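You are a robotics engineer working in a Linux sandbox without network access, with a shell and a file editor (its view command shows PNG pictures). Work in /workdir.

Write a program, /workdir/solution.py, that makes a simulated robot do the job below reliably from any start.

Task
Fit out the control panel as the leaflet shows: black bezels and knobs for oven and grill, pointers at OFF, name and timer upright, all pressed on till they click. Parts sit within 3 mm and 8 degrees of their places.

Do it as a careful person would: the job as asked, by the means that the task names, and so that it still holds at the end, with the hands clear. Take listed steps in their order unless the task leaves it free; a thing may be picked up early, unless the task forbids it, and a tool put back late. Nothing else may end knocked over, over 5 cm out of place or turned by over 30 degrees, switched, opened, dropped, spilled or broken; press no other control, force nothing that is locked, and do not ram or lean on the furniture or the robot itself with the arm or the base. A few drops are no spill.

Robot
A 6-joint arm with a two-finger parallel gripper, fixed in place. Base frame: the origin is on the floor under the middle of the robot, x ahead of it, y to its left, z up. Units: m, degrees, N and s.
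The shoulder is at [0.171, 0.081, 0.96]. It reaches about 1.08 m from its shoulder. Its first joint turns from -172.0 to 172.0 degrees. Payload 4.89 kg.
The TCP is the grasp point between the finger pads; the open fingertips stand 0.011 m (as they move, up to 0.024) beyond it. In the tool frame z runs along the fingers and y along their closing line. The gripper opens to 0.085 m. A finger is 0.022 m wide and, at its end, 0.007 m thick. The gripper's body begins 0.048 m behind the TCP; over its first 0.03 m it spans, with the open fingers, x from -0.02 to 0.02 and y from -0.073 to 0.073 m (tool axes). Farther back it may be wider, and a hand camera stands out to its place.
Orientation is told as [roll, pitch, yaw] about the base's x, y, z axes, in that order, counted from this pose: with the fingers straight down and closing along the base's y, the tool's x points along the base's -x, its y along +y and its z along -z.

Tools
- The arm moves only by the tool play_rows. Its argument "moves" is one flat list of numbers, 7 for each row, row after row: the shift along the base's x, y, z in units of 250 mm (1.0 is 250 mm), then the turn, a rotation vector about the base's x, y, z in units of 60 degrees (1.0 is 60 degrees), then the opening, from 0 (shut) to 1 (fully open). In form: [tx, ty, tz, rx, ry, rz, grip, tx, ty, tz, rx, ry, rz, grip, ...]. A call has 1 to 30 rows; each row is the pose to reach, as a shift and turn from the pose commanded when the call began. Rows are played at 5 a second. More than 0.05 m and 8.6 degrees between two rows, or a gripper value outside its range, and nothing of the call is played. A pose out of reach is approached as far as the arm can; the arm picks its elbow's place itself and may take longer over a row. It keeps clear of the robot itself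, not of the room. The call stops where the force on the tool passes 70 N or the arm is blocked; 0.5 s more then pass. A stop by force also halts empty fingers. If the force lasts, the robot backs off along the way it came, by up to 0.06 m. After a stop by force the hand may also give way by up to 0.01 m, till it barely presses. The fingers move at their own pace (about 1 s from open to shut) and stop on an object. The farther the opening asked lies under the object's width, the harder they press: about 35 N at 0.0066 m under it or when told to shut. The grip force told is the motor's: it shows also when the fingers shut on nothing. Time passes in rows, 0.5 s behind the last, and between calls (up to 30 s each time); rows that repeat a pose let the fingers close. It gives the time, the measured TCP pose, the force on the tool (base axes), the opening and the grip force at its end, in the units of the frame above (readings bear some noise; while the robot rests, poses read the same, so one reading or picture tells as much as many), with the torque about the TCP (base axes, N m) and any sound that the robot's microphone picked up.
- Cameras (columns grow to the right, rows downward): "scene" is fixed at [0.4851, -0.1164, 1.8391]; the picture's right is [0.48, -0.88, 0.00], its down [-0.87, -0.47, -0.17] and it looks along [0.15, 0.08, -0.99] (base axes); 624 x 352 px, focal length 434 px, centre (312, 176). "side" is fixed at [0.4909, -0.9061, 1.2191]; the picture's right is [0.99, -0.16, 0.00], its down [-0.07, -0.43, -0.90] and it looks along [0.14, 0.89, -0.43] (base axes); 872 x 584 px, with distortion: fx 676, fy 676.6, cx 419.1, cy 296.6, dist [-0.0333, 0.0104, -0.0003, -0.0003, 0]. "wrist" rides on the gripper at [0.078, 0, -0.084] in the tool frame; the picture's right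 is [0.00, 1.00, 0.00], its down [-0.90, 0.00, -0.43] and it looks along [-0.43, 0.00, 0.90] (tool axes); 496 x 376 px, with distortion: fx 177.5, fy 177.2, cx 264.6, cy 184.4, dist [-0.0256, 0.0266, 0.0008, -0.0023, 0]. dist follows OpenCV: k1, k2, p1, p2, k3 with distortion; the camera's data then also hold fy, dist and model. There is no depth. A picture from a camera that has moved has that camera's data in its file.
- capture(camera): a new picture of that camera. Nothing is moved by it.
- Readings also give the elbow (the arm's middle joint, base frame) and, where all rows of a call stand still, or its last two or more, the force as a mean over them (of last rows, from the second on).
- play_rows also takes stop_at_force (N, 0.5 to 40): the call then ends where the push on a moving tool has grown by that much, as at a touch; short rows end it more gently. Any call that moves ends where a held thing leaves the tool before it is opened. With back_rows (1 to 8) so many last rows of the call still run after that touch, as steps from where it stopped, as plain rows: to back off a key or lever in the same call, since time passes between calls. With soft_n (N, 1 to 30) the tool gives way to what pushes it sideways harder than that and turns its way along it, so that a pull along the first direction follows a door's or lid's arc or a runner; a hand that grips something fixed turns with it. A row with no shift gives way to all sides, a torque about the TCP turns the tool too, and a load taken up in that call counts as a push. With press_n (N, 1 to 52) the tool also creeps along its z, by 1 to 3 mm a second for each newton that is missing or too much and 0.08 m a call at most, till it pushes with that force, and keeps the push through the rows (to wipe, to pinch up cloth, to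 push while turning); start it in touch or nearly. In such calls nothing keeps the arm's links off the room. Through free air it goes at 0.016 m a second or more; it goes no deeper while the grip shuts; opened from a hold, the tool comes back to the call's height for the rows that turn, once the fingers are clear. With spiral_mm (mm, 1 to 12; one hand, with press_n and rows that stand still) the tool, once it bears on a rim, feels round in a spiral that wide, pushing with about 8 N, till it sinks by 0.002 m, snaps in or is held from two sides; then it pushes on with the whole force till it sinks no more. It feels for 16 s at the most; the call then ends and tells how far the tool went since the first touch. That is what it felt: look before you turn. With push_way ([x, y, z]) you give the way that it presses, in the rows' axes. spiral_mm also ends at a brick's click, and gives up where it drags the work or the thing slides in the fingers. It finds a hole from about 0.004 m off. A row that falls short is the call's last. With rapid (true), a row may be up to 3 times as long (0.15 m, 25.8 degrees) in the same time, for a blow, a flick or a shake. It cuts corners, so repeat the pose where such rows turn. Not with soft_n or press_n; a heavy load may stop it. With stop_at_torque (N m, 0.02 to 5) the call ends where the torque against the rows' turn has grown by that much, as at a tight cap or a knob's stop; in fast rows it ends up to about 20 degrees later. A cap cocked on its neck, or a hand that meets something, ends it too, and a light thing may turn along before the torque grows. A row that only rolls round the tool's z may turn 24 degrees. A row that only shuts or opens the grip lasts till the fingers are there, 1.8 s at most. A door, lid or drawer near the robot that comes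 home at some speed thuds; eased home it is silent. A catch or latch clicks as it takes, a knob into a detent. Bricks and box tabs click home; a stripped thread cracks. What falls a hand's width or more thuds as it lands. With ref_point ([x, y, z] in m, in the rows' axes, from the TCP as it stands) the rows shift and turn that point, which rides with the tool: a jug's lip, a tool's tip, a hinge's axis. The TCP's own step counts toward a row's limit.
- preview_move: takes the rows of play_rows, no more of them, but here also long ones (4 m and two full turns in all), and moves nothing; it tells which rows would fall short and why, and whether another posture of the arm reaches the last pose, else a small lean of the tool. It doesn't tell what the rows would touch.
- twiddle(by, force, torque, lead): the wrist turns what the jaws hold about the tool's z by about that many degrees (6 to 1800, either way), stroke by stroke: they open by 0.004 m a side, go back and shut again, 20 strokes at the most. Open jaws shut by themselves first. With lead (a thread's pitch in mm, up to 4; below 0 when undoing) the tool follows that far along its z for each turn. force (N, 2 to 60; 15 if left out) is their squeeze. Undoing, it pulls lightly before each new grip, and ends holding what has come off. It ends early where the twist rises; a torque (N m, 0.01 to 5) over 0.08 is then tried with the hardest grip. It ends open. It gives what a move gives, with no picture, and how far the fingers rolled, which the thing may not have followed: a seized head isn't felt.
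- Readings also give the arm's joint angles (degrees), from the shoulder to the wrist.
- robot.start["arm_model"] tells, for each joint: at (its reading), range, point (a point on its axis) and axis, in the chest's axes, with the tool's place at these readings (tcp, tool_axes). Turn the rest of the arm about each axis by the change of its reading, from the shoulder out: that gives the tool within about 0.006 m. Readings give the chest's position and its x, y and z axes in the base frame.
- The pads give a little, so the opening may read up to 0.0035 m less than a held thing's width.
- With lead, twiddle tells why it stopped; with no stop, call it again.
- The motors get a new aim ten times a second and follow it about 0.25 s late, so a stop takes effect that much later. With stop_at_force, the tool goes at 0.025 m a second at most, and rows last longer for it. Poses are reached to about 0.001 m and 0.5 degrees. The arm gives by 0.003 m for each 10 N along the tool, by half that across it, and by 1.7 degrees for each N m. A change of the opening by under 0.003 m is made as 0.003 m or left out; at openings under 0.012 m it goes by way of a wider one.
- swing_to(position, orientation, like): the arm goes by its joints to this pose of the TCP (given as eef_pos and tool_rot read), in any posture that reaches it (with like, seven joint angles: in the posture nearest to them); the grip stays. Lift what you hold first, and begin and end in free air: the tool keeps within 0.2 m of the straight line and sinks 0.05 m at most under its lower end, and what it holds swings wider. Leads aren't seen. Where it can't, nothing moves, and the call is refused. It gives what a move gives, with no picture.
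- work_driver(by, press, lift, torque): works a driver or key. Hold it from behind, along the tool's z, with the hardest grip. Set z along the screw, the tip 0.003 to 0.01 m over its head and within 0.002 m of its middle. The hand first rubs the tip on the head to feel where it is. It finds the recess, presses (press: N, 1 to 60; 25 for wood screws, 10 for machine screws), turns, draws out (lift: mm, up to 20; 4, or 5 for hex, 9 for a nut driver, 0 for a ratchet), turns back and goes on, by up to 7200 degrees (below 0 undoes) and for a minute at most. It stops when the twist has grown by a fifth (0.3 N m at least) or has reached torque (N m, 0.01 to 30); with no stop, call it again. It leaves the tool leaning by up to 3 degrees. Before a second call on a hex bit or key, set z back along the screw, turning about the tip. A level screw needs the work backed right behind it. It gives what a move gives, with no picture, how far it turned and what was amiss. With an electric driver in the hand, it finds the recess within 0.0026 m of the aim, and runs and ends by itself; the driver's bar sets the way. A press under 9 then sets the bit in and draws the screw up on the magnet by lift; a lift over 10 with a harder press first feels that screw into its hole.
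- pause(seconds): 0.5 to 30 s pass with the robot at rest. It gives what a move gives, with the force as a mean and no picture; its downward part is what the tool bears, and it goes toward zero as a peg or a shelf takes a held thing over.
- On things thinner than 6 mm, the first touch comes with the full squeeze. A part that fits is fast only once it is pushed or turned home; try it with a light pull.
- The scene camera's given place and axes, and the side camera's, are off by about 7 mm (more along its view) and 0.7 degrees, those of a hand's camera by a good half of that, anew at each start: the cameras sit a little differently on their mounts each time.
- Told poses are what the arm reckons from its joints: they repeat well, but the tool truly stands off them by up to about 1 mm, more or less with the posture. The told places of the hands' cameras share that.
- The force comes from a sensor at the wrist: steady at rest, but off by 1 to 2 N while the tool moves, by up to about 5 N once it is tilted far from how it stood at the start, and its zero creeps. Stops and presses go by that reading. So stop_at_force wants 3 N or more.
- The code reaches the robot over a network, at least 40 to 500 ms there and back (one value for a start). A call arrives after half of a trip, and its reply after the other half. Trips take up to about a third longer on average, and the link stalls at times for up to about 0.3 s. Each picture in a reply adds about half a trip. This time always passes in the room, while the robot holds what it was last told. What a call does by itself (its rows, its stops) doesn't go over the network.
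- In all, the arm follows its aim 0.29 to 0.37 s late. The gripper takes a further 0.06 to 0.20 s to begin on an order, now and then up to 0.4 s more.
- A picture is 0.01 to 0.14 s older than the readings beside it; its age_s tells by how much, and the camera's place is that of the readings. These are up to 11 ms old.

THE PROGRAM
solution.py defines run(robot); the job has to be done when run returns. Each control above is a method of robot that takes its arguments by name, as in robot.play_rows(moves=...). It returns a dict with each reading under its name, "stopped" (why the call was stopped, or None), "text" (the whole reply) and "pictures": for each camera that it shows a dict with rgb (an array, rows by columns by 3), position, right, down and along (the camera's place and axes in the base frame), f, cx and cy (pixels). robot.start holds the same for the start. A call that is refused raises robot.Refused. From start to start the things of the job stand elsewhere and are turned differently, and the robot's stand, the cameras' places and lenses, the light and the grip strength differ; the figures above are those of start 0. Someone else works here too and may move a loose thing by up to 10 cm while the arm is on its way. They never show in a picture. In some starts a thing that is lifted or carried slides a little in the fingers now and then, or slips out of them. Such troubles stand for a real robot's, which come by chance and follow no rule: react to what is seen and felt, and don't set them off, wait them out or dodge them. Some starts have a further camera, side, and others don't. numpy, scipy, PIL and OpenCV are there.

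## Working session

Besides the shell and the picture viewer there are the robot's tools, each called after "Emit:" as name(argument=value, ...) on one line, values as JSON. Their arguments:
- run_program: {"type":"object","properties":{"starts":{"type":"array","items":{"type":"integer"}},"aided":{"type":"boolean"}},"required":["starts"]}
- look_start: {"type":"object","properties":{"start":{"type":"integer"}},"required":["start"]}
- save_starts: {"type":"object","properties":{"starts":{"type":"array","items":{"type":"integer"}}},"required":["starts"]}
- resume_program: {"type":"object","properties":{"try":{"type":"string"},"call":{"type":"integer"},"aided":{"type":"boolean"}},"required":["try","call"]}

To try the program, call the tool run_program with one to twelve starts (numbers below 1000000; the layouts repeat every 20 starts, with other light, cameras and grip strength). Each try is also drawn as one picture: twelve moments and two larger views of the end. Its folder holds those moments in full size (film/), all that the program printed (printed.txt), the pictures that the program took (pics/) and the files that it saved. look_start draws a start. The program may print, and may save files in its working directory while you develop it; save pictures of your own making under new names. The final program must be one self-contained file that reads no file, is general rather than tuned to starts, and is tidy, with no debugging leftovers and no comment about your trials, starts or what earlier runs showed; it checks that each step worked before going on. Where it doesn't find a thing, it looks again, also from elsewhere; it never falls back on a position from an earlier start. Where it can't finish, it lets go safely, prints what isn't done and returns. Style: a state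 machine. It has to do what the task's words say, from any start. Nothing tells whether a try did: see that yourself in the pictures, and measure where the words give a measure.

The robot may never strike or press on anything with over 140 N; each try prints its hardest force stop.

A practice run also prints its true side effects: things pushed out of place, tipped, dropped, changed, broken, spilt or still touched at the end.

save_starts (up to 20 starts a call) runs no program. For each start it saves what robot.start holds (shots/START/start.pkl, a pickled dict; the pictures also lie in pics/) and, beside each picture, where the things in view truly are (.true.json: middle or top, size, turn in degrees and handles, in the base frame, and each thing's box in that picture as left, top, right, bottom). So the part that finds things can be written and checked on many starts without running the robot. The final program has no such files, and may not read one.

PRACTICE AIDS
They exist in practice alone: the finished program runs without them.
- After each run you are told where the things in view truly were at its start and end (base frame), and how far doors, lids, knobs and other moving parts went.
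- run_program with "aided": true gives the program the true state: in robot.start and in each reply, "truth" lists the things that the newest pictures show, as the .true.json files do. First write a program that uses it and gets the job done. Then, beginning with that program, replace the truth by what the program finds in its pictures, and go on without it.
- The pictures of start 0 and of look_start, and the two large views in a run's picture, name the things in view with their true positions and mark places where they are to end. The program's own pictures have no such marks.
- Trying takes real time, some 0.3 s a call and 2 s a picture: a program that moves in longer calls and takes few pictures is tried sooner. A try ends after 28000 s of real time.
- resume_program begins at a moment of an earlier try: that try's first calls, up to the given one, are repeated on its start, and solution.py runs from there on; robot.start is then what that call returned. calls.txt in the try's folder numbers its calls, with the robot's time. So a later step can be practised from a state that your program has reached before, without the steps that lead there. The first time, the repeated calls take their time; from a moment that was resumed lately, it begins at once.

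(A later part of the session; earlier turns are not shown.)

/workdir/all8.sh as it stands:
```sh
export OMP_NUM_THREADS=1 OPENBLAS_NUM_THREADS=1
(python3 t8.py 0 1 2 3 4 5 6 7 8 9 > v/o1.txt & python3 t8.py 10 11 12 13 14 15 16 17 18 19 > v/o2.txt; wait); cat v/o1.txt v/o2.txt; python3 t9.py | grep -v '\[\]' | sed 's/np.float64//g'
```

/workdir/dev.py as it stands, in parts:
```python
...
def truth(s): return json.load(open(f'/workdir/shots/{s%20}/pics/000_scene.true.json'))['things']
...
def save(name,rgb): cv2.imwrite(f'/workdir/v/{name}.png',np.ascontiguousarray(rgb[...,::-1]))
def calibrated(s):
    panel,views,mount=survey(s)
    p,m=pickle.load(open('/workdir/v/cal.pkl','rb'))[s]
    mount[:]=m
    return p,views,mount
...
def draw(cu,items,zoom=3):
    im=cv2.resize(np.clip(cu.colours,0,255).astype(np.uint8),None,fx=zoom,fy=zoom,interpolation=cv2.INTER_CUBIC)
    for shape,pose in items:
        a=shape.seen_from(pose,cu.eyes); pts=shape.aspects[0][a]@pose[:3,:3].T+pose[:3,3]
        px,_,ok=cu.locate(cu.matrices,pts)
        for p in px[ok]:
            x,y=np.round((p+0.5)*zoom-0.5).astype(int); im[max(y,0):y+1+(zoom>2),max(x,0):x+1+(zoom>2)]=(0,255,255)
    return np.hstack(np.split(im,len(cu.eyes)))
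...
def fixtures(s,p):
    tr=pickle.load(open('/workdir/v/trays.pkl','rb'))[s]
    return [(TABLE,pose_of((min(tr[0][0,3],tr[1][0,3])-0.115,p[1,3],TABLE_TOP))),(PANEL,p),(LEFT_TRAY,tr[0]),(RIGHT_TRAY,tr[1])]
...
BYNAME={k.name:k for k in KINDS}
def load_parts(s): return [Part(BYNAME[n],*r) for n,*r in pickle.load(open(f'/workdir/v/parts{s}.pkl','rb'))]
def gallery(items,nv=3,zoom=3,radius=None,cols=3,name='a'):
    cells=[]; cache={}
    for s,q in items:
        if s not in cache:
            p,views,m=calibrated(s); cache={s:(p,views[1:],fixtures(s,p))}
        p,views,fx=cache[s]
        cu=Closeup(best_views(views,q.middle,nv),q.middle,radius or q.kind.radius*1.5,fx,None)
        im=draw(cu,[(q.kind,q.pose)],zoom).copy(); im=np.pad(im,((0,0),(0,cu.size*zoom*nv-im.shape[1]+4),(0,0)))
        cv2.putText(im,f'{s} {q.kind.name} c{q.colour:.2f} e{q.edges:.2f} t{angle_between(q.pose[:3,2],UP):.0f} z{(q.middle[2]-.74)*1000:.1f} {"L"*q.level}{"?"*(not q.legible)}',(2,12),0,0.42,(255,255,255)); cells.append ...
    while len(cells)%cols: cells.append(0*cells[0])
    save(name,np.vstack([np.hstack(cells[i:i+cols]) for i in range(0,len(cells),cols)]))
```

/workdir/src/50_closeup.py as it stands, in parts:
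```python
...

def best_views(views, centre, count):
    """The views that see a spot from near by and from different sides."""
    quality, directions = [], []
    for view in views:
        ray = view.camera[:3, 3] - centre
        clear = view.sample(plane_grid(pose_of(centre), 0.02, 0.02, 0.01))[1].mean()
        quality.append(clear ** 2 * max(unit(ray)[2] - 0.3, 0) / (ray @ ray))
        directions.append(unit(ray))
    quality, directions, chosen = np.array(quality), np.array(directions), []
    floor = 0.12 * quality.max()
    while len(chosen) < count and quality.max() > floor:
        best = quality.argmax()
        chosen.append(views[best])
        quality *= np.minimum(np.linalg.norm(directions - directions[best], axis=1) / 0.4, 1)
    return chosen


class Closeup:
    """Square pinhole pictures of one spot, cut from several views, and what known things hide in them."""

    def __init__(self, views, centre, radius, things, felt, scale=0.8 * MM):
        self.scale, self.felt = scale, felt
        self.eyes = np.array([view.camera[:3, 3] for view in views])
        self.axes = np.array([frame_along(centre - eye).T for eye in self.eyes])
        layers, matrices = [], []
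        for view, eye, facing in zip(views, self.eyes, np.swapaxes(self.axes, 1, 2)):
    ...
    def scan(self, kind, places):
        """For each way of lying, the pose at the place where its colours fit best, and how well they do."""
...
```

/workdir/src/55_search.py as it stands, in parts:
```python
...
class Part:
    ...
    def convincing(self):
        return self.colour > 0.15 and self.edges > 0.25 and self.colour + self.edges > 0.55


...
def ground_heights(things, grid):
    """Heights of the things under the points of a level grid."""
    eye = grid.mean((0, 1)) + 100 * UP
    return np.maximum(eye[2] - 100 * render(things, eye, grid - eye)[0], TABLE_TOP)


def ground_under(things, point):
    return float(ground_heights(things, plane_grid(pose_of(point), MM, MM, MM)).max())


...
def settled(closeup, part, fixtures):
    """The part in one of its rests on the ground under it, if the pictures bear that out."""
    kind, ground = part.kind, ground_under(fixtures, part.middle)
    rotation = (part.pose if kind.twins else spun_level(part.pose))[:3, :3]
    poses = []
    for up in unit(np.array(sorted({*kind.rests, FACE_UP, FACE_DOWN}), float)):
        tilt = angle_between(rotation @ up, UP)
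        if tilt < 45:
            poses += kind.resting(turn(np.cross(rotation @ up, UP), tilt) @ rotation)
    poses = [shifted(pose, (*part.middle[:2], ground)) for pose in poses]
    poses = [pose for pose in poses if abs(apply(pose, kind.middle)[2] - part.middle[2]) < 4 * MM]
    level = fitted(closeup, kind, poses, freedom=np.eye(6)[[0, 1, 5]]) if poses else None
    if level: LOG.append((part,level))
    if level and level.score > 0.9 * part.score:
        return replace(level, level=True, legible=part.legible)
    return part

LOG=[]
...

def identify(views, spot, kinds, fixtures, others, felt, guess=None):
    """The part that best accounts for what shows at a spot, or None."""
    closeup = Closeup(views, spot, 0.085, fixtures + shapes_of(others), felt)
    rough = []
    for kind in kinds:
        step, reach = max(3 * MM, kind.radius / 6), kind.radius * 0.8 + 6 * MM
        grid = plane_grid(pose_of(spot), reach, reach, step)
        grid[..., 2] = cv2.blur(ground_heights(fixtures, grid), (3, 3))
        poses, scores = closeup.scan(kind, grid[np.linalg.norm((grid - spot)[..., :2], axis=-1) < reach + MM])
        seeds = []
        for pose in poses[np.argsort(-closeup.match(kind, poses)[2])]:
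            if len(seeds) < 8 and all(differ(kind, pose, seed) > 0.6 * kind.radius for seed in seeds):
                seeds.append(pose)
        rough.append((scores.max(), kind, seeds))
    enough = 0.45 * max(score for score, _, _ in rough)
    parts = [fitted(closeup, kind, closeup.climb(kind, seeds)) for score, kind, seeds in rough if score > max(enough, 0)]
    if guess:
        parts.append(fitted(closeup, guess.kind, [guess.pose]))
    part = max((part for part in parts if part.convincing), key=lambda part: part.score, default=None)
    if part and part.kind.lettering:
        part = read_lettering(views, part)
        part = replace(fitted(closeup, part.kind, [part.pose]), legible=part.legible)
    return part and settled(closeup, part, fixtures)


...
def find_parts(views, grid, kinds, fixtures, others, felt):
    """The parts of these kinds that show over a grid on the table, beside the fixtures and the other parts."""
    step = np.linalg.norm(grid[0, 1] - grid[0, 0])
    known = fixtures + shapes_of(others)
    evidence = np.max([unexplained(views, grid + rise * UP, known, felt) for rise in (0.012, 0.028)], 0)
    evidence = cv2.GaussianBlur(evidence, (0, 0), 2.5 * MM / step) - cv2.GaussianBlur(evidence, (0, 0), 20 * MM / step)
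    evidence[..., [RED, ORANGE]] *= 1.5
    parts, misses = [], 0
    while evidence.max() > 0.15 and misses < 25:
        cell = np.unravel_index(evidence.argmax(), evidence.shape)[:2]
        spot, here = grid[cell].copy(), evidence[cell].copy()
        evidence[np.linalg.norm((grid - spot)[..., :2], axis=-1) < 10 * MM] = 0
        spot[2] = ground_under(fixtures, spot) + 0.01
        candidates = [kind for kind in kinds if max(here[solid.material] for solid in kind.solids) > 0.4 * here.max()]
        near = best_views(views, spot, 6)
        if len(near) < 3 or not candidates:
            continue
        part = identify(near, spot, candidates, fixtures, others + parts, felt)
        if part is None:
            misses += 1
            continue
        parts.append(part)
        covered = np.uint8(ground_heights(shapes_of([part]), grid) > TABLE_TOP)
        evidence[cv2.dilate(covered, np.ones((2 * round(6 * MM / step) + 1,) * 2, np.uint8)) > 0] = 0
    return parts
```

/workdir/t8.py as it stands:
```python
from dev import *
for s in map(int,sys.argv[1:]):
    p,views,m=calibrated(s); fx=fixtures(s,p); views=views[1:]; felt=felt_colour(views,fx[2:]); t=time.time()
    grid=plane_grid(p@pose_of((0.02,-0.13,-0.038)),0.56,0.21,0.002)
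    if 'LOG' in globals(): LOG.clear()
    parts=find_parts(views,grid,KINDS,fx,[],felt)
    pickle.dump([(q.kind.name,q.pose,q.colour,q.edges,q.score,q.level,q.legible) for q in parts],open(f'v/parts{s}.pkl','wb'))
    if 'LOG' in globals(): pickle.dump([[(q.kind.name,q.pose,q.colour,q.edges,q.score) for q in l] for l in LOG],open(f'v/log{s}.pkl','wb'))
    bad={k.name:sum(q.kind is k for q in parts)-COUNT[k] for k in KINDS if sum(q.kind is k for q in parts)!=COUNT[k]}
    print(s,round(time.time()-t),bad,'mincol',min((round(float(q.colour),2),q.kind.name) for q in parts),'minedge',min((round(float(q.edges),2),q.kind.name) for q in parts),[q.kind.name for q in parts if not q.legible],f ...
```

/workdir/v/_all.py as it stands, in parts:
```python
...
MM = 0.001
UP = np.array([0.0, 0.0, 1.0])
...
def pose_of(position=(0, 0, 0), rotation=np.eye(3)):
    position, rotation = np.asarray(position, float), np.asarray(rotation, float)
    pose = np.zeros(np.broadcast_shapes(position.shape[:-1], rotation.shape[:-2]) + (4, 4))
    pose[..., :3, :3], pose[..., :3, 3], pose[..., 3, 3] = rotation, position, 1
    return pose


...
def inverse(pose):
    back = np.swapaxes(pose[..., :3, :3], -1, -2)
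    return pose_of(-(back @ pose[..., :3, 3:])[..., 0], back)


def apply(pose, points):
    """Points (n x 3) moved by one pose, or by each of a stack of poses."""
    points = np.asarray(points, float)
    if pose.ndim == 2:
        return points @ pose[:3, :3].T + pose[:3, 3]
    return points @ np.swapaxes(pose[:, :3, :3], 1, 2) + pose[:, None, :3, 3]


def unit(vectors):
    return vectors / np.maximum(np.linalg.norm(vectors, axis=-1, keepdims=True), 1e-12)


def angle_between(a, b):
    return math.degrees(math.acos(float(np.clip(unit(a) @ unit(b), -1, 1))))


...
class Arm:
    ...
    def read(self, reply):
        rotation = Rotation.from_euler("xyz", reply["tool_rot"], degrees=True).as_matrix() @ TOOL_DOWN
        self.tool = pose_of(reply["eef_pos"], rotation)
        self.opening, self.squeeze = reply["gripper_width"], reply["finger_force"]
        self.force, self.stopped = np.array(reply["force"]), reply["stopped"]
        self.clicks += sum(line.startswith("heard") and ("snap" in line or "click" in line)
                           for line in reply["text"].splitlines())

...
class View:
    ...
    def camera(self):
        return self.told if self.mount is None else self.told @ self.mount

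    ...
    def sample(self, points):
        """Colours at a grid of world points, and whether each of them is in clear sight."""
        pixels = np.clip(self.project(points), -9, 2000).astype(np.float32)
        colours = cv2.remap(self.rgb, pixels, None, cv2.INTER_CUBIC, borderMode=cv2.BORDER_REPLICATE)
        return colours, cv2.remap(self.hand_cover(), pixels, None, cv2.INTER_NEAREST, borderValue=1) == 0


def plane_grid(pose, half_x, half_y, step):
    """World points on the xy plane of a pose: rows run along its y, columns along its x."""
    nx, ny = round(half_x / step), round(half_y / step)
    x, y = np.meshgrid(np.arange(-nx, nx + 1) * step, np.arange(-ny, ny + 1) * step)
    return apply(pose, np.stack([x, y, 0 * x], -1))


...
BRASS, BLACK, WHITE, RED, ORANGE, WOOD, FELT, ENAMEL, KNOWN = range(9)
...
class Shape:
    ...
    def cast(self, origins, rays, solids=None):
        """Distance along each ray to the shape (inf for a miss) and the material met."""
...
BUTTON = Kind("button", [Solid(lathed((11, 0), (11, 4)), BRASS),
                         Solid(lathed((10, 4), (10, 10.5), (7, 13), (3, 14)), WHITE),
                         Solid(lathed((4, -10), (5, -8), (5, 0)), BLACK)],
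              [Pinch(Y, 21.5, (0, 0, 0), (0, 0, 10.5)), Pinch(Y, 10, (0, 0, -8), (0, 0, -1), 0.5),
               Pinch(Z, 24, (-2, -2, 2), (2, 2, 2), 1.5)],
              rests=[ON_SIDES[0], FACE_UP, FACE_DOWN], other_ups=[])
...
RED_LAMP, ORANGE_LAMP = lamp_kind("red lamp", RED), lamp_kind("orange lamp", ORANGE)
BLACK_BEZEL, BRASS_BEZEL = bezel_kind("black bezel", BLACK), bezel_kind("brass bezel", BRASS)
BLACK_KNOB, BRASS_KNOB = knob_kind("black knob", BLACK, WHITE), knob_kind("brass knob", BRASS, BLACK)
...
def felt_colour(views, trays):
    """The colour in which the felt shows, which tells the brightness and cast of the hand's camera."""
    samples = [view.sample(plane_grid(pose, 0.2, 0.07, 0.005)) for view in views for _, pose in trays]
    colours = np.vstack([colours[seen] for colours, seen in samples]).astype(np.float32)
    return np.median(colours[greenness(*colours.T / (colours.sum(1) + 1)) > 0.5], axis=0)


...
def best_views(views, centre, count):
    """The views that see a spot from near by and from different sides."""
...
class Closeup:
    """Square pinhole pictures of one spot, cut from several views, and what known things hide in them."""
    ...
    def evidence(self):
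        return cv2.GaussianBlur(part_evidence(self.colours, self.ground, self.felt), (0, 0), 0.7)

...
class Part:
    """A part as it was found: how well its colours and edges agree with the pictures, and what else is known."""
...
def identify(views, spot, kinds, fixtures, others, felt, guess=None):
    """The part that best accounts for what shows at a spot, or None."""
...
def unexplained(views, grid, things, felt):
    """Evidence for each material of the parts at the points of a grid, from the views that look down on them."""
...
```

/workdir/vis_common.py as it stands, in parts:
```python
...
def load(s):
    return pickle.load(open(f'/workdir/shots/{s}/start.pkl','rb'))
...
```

View /workdir/v/a.png

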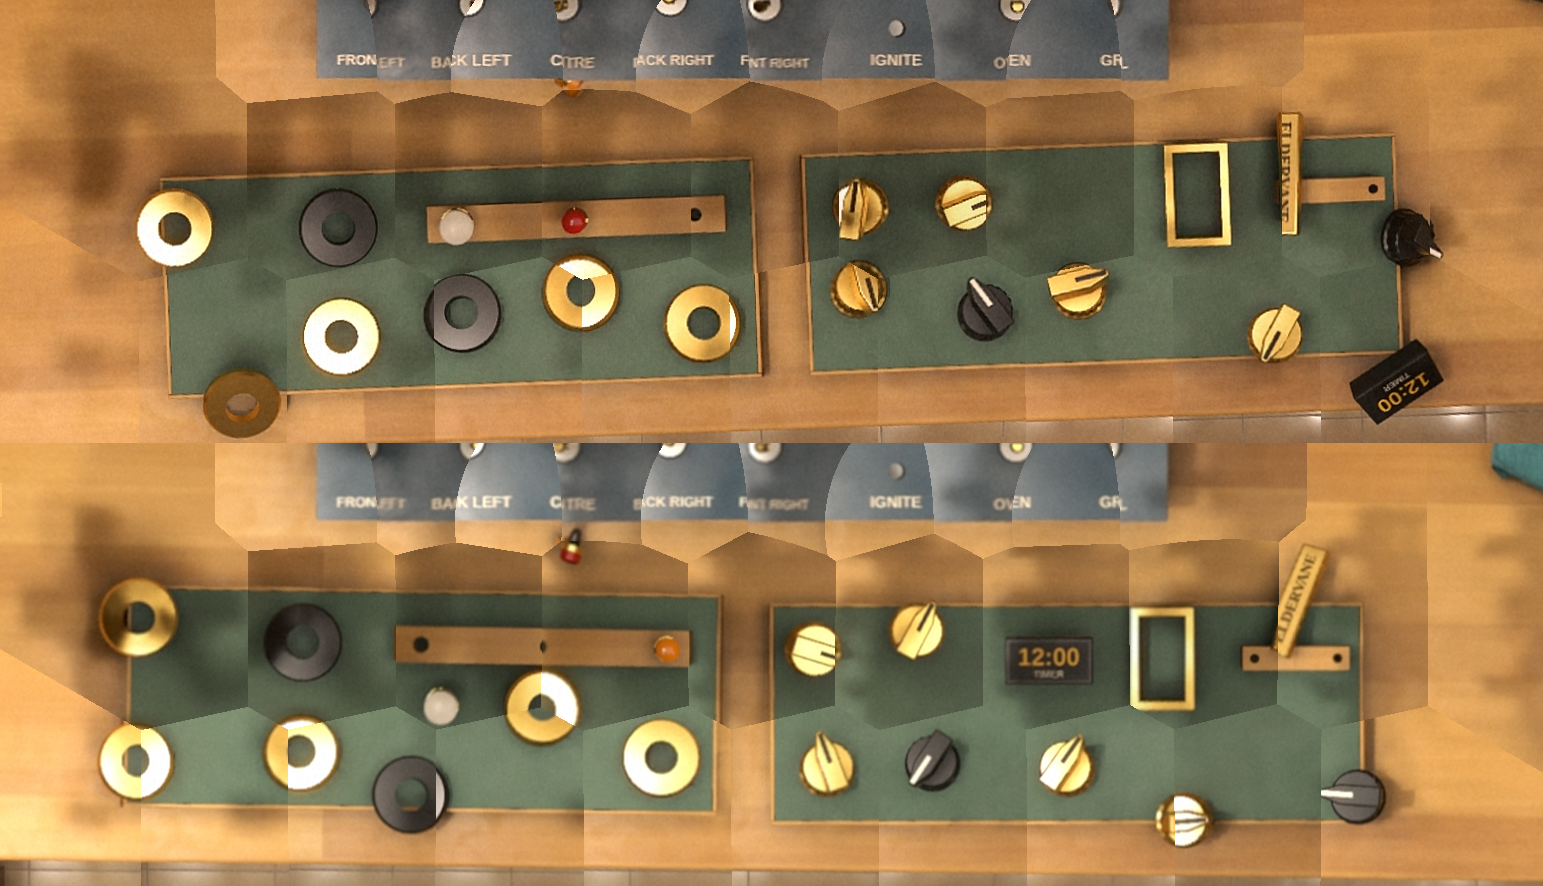

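```bash
cd /workdir; cat > t16.py <<'E'
from dev import *
R=[]
for s in range(20):
    for a,b in pickle.load(open(f'v/log{s}.pkl','rb')):
        k=BYNAME[a[0]]; a=Part(k,*a[1:]); b=Part(k,*b[1:])
        t=[t for t in truth(s)[1:] if np.linalg.norm(a.middle-t['centre'])<0.01]
        tt=t[0]['tilt'] if t else None
        ang=angle_between(a.pose[:3,2],b.pose[:3,2])
        r=(s,k.name,tt,round(ang),round(float(b.score/a.score),2),round(float(b.edges-a.edges),2),round(float(b.edges/a.edges),2))
        if r[4]<0.97 or r[6]<0.93 or ang>7 or (tt and 2<tt<85): print(r)
items=[]
for s,k in ((0,BUTTON),(0,BRASS_KNOB),(15,BRASS_KNOB),(16,BRASS_KNOB)):
    q=min((q for q in load_parts(s) if q.kind is k),key=lambda q:q.score); items.append((s,q)); print(s,q.score*1e6,[round(x.score*1e6) for x in load_parts(s) if x.kind is k])
items+=[(17,q) for q in load_parts(17) if q.kind is BRASS_KNOB and not q.level]
items+=[(2,q) for q in load_parts(2) if q.kind is ORANGE_LAMP]
gallery(items,nv=4,zoom=2,radius=0.045,cols=2)
E
python3 t16.py
```

```text
(0, 'name plate', None, 34, 0.43, -0.27, 0.43)
(0, 'brass bezel', 0, 1, 0.96, -0.0, 1.0)
(1, 'red lamp', None, 4, 0.95, -0.01, 0.97)
(1, 'name plate', None, 16, 0.82, -0.07, 0.86)
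(2, 'red lamp', None, 4, 0.95, -0.04, 0.92)
(2, 'name plate', None, 9, 0.92, -0.11, 0.83)
(2, 'timer', 33, 40, 0.97, -0.15, 0.56)
(2, 'black bezel', 0, 0, 0.95, -0.01, 0.99)
(2, 'orange lamp', None, 18, 0.74, -0.08, 0.72)
(3, 'orange lamp', None, 7, 1.03, 0.02, 1.04)
(3, 'name plate', None, 16, 0.84, -0.11, 0.8)
(4, 'red lamp', None, 1, 0.96, -0.0, 0.99)
(4, 'brass bezel', 24, 24, 0.67, -0.25, 0.56)
(5, 'orange lamp', None, 6, 0.92, -0.01, 0.98)
(5, 'name plate', None, 3, 0.95, -0.03, 0.95)
(6, 'black bezel', 0, 1, 0.96, -0.0, 0.99)
(6, 'brass bezel', 0, 1, 0.95, -0.01, 0.99)
(7, 'orange lamp', None, 4, 0.96, -0.01, 0.97)
(7, 'name plate', None, 33, 0.68, -0.23, 0.54)
(7, 'black bezel', 0, 1, 0.96, 0.01, 1.02)
(7, 'brass bezel', 4, 4, 0.97, -0.03, 0.94)
(8, 'orange lamp', None, 4, 0.95, -0.03, 0.95)
(8, 'name plate', None, 41, 0.62, -0.2, 0.58)
(8, 'brass bezel', 0, 1, 0.96, -0.02, 0.97)
(8, 'brass bezel', 0, 0, 0.96, 0.01, 1.01)
(9, 'red lamp', None, 3, 0.96, -0.03, 0.95)
(9, 'button', None, 2, 0.94, -0.0, 1.0)
(10, 'red lamp', None, 7, 0.97, -0.03, 0.93)
(10, 'name plate', None, 17, 0.8, -0.13, 0.75)
(10, 'brass bezel', 0, 1, 0.96, -0.0, 1.0)
(11, 'red lamp', None, 11, 1.05, 0.02, 1.06)
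(11, 'button', None, 7, 0.99, -0.0, 1.0)
(11, 'black knob', 0, 1, 0.96, -0.0, 1.0)
(12, 'red lamp', None, 8, 1.01, -0.01, 0.97)
(12, 'black bezel', 0, 2, 0.95, 0.01, 1.02)
(12, 'brass bezel', 0, 1, 0.94, -0.0, 0.99)
(13, 'button', None, 3, 0.95, -0.0, 0.99)
(13, 'black bezel', 0, 1, 0.96, 0.0, 1.0)
(15, 'orange lamp', None, 1, 0.95, -0.03, 0.95)
(15, 'name plate', None, 12, 0.79, -0.16, 0.77)
(15, 'brass bezel', 0, 1, 0.95, -0.0, 0.99)
(16, 'red lamp', None, 4, 0.96, -0.03, 0.96)
(16, 'name plate', None, 13, 0.85, -0.1, 0.8)
(16, 'brass bezel', 0, 1, 0.96, -0.0, 1.0)
(16, 'brass knob', None, 13, 0.76, -0.02, 0.92)
(16, 'brass bezel', 0, 2, 0.92, 0.0, 1.01)
(17, 'button', None, 14, 1.05, -0.04, 0.94)
(17, 'brass bezel', 0, 2, 0.96, -0.01, 0.99)
(18, 'red lamp', None, 9, 1.04, 0.01, 1.04)
(18, 'brass bezel', 0, 1, 0.94, 0.0, 1.0)
(18, 'brass knob', 0, 1, 0.96, -0.0, 1.0)
(18, 'brass bezel', 0, 1, 0.96, 0.01, 1.02)
(19, 'orange lamp', None, 5, 0.92, -0.03, 0.94)
(19, 'name plate', None, 3, 0.97, -0.05, 0.92)
0 32.001105305697436 [318, 32]
0 903.1181308884464 [1436, 903, 1615, 1537, 1432, 1311]
15 885.3204063502876 [885, 1405, 1549, 1362, 1493, 1487]
16 842.5584285214142 [1075, 1431, 1159, 1270, 1348, 843]
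```

View /workdir/v/a.png

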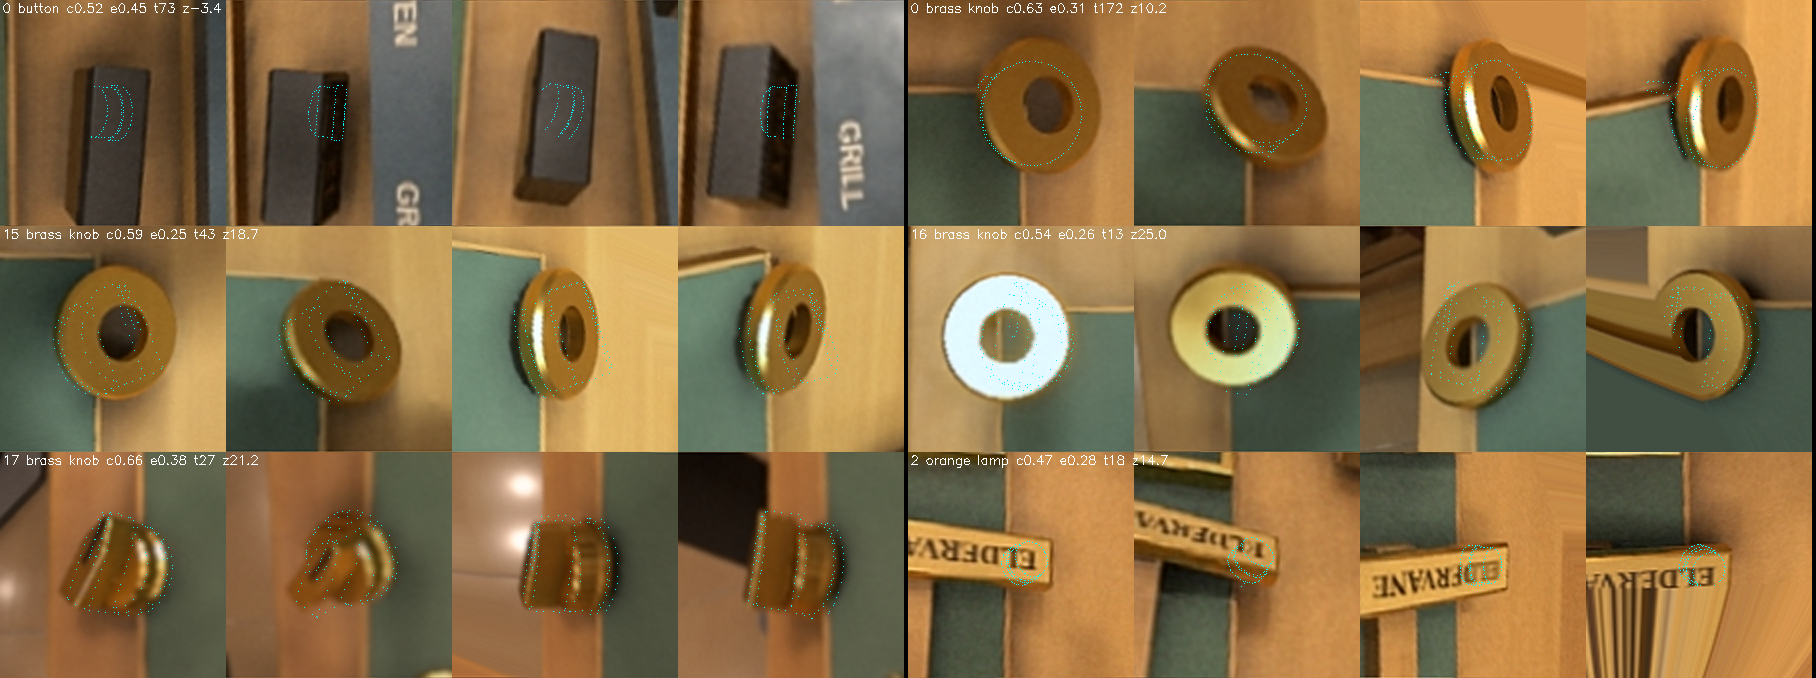

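```bash
cd /workdir; cat > t15.py <<'E'
from dev import *
s=2
p,views,m=calibrated(s); fx=fixtures(s,p); views=views[1:]; felt=felt_colour(views,fx[2:])
spot=apply(p,(-0.12,-0.074,-0.03))
near=best_views(views,spot,6)
cu=Closeup(near,spot,0.03,fx,felt)
im=draw(cu,[],3)
ev=[np.hstack(np.split(cv2.resize(np.uint8((cu.evidence[...,k]+1)*127),None,fx=3,fy=3),len(near))) for k in (BRASS,BLACK,ORANGE)]
g=np.hstack(np.split(cv2.resize(np.uint8(cu.ground*28),None,fx=3,fy=3,interpolation=0),len(near)))
save('a',np.vstack([im]+[np.dstack([e]*3) for e in ev+[g]]))
print([v.tag for v in near])
q=identify(near,spot,[ORANGE_LAMP],fx,[],felt); print(q and (q.colour,q.edges,q.score,q.level,apply(inverse(p),q.middle)))
grid=plane_grid(pose_of((*spot[:2],0.74)),0.05,0.05,0.002)
for r in (0.006,0.012,0.028):
    e=unexplained(views,grid+r*UP,fx,felt); print(r,cv2.GaussianBlur(e,(0,0),1.25).max((0,1)))
for s in (0,15,16):
    p,views,m=calibrated(s); fx=fixtures(s,p); views=views[1:]; felt=felt_colour(views,fx[2:])
    q=min((q for q in load_parts(s) if q.kind is BRASS_KNOB),key=lambda q:q.score)
    for k in (BRASS_BEZEL,BRASS_KNOB):
        r=identify(best_views(views,q.middle,6),q.middle,[k],fx,[],felt); print(s,k.name,r and np.round((r.colour,r.edges,r.score*1e6),2))
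E
python3 t15.py
```

```text
['C', 'B', 'D', 'B', 'C', 'D']
None
0.006 [2.5856391e-01 2.4051200e-01 2.2523601e-01 2.2814413e-05 6.0919738e-01]
0.012 [3.7442055e-01 2.5313857e-01 2.2297299e-01 4.2365778e-06 6.9348335e-01]
0.028 [1.9795297e-01 2.9695708e-01 2.3339826e-01 1.4033669e-04 2.5787702e-01]
0 brass bezel [8.00000e-01 5.70000e-01 1.72942e+03]
0 brass knob [6.3000e-01 2.6000e-01 8.7029e+02]
15 brass bezel [8.10000e-01 6.10000e-01 1.85188e+03]
15 brass knob [6.100e-01 2.800e-01 9.041e+02]
16 brass bezel [5.70000e-01 7.00000e-01 1.62649e+03]
16 brass knob None
```

View /workdir/v/a.png

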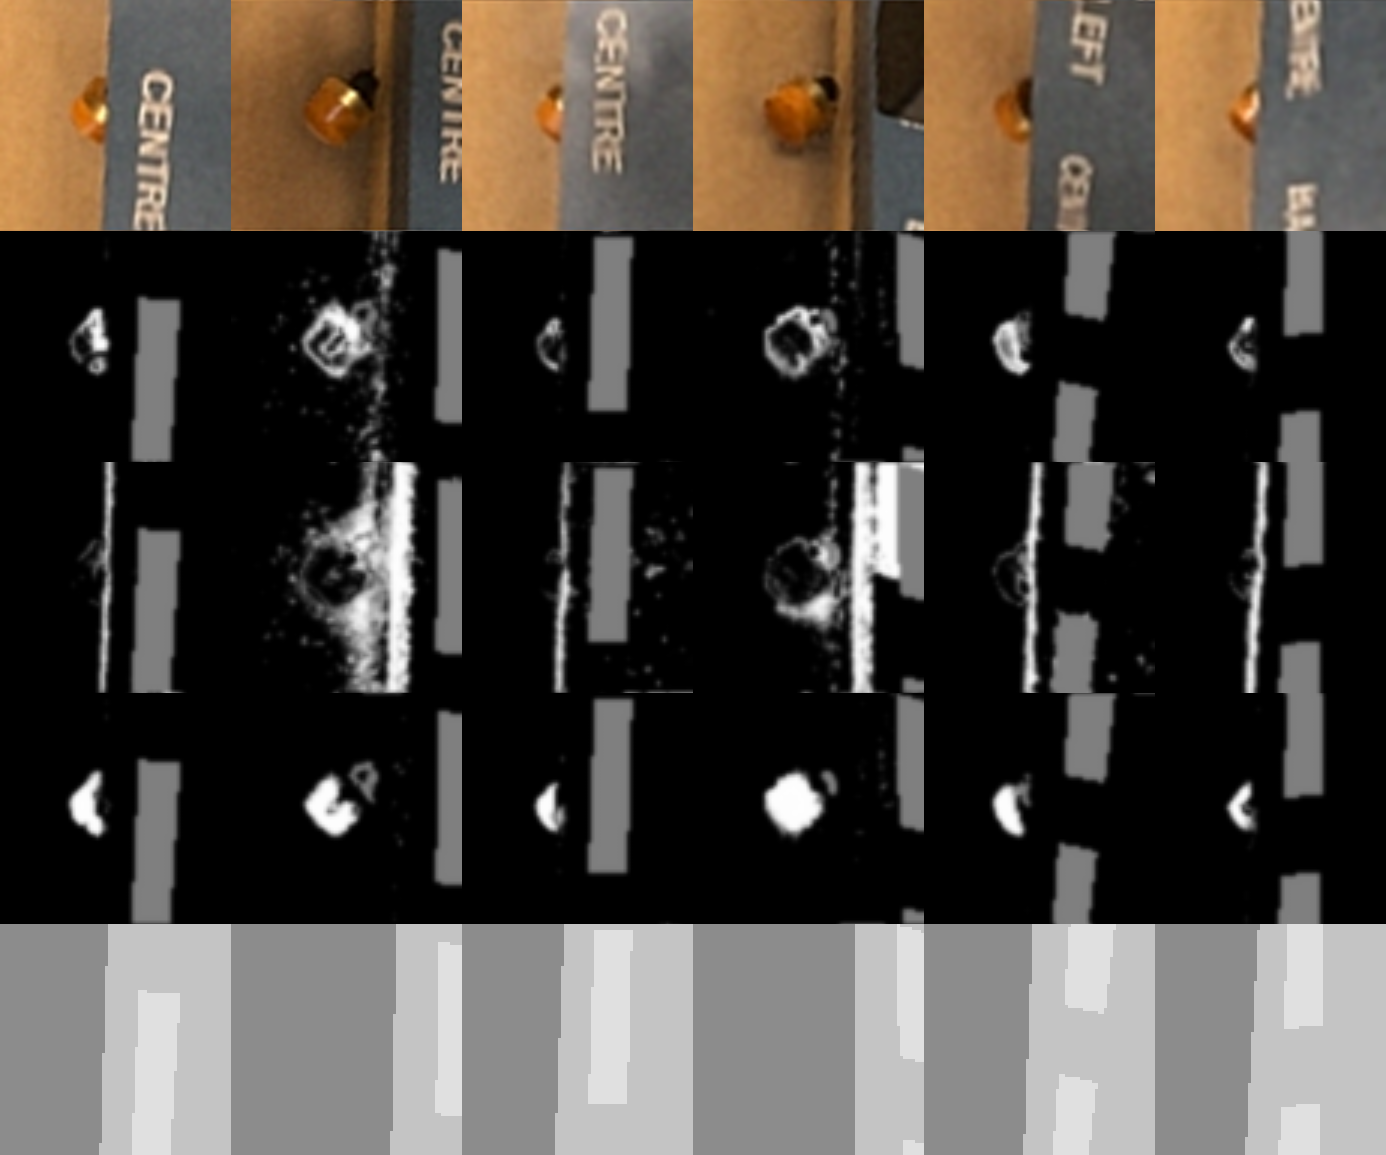

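```bash
cd /workdir; python3 - <<'E'
p='/workdir/src/50_closeup.py'; s=open(p).read()
a=s.index('def best_views'); b=s.index('class Closeup')
s=s[:a]+'''def best_views(views, centre, fixtures, count=6):
    """The views that see a spot past the fixtures, from near by and from different sides."""
    patch = plane_grid(pose_of(centre + 5 * MM * UP), 0.015, 0.015, 0.0075)
    rays = np.array([view.camera[:3, 3] for view in views])[:, None] - patch.reshape(-1, 3)
    clear = np.array([view.sample(patch)[1].ravel() for view in views])
    for shape, pose in fixtures:
        for solid in shape.solids[:2]:
            clear &= np.isinf(shape.cast(apply(inverse(pose), patch.reshape(-1, 3)), rays @ pose[:3, :3], [solid])[0])
    directions, chosen = unit(rays.mean(1)), []
    quality = clear.mean(1) ** 2 * np.maximum(directions[:, 2] - 0.3, 0) / (rays.mean(1) ** 2).sum(1)
    floor = 0.12 * quality.max()
    while len(chosen) < count and quality.max() > floor:
        best = quality.argmax()
        chosen.append(views[best])
        quality *= np.minimum(np.linalg.norm(directions - directions[best], axis=1) / 0.4, 1)
    return chosen


'''+s[b:]
open(p,'w').write(s)
p='/workdir/src/55_search.py'; s=open(p).read()
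s=s.replace('''    return float(ground_heights(things, plane_grid(pose_of(point), MM, MM, MM)).max())
''','''    """Height of the first surface met on the way down from just over a point."""
    start = point + 0.012 * UP
    return start[2] - min(shape.cast(apply(inverse(pose), start), -pose[2:3, :3])[0][0] for shape, pose in things)
''')
s=s.replace("        return self.colour > 0.15 and self.edges > 0.25 and self.colour + self.edges > 0.55",
"        clear = self.colour > 0.15 and self.edges > 0.2 and self.colour + self.edges > 0.55\n        return clear and self.score > 0.25 * self.kind.radius ** 2")
s=s.replace("    if level and level.score > 0.9 * part.score:","    if level and level.score > 0.88 * part.score and level.edges > 0.88 * part.edges:")
s=s.replace("    if level: LOG.append((part,level))\n","").replace("\nLOG=[]\n","\n")
s=s.replace('''        grid[..., 2] = cv2.blur(ground_heights(fixtures, grid), (3, 3))
        poses, scores = closeup.scan(kind, grid[np.linalg.norm((grid - spot)[..., :2], axis=-1) < reach + MM])
''','''        near = np.linalg.norm(grid - spot, axis=-1) < reach + MM
        heights = ground_heights(fixtures, grid)
        usual, lowest = cv2.blur(heights, (3, 3)), cv2.erode(heights, np.ones((5, 5), np.uint8))
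        places = [np.column_stack([grid[some][:, :2], level[some]])
                  for level, some in ((usual, near), (lowest, near & (lowest < usual - 0.008)))]
        poses, scores = closeup.scan(kind, np.vstack(places))
''')
s=s.replace('''def identify(views, spot, kinds, fixtures, others, felt, guess=None):
    """The part that best accounts for what shows at a spot, or None."""
''','''def identify(views, spot, kinds, fixtures, others, felt, guess=None):
    """The part that best accounts for what shows at a spot, or None."""
    views = best_views(views, spot, fixtures)
    if len(views) < 3:
        return None
''')
s=s.replace('''        spot[2] = ground_under(fixtures, spot) + 0.01
''','''        spot[2] = ground_heights(fixtures, plane_grid(pose_of(spot), 8 * MM, 8 * MM, 8 * MM)).min() + 0.012
''')
s=s.replace('''        near = best_views(views, spot, 6)
        if len(near) < 3 or not candidates:
            continue
        part = identify(near, spot, candidates, fixtures, others + parts, felt)
''','''        part = identify(views, spot, candidates, fixtures, others + parts, felt) if candidates else None
        if part and not part.level:
            part = identify(views, part.middle, kinds, fixtures, others + parts, felt, guess=part)
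''')
open(p,'w').write(s)
p='/workdir/dev.py'; s=open(p).read()
s=s.replace("best_views(views,q.middle,nv)","best_views(views,q.middle,fx,nv)")
open(p,'w').write(s)
E
bash all8.sh
```

```text
0 24 {} mincol (0.39, 'button') minedge (0.36, 'red lamp') []
1 18 {} mincol (0.42, 'button') minedge (0.35, 'red lamp') []
2 21 {} mincol (0.56, 'orange lamp') minedge (0.28, 'orange lamp') []
3 17 {} mincol (0.52, 'red lamp') minedge (0.36, 'red lamp') []
4 20 {'black bezel': 1} mincol (0.45, 'black bezel') minedge (0.21, 'black bezel') []
5 20 {} mincol (0.28, 'orange lamp') minedge (0.35, 'red lamp') []
6 14 {} mincol (0.45, 'red lamp') minedge (0.38, 'red lamp') []
7 19 {} mincol (0.53, 'red lamp') minedge (0.37, 'red lamp') []
8 20 {} mincol (0.45, 'button') minedge (0.4, 'red lamp') ['name plate']
9 19 {} mincol (0.48, 'button') minedge (0.39, 'orange lamp') []
10 21 {} mincol (0.43, 'red lamp') minedge (0.37, 'red lamp') []
11 16 {} mincol (0.54, 'red lamp') minedge (0.22, 'orange lamp') []
12 19 {} mincol (0.54, 'orange lamp') minedge (0.28, 'orange lamp') ['name plate']
13 18 {} mincol (0.5, 'orange lamp') minedge (0.46, 'button') []
14 21 {} mincol (0.47, 'button') minedge (0.51, 'orange lamp') []
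15 20 {} mincol (0.58, 'orange lamp') minedge (0.48, 'orange lamp') []
16 20 {} mincol (0.54, 'timer') minedge (0.33, 'orange lamp') []
17 20 {} mincol (0.55, 'orange lamp') minedge (0.28, 'orange lamp') []
18 19 {} mincol (0.53, 'orange lamp') minedge (0.38, 'red lamp') ['timer']
19 17 {} mincol (0.52, 'black bezel') minedge (0.4, 'red lamp') []
```

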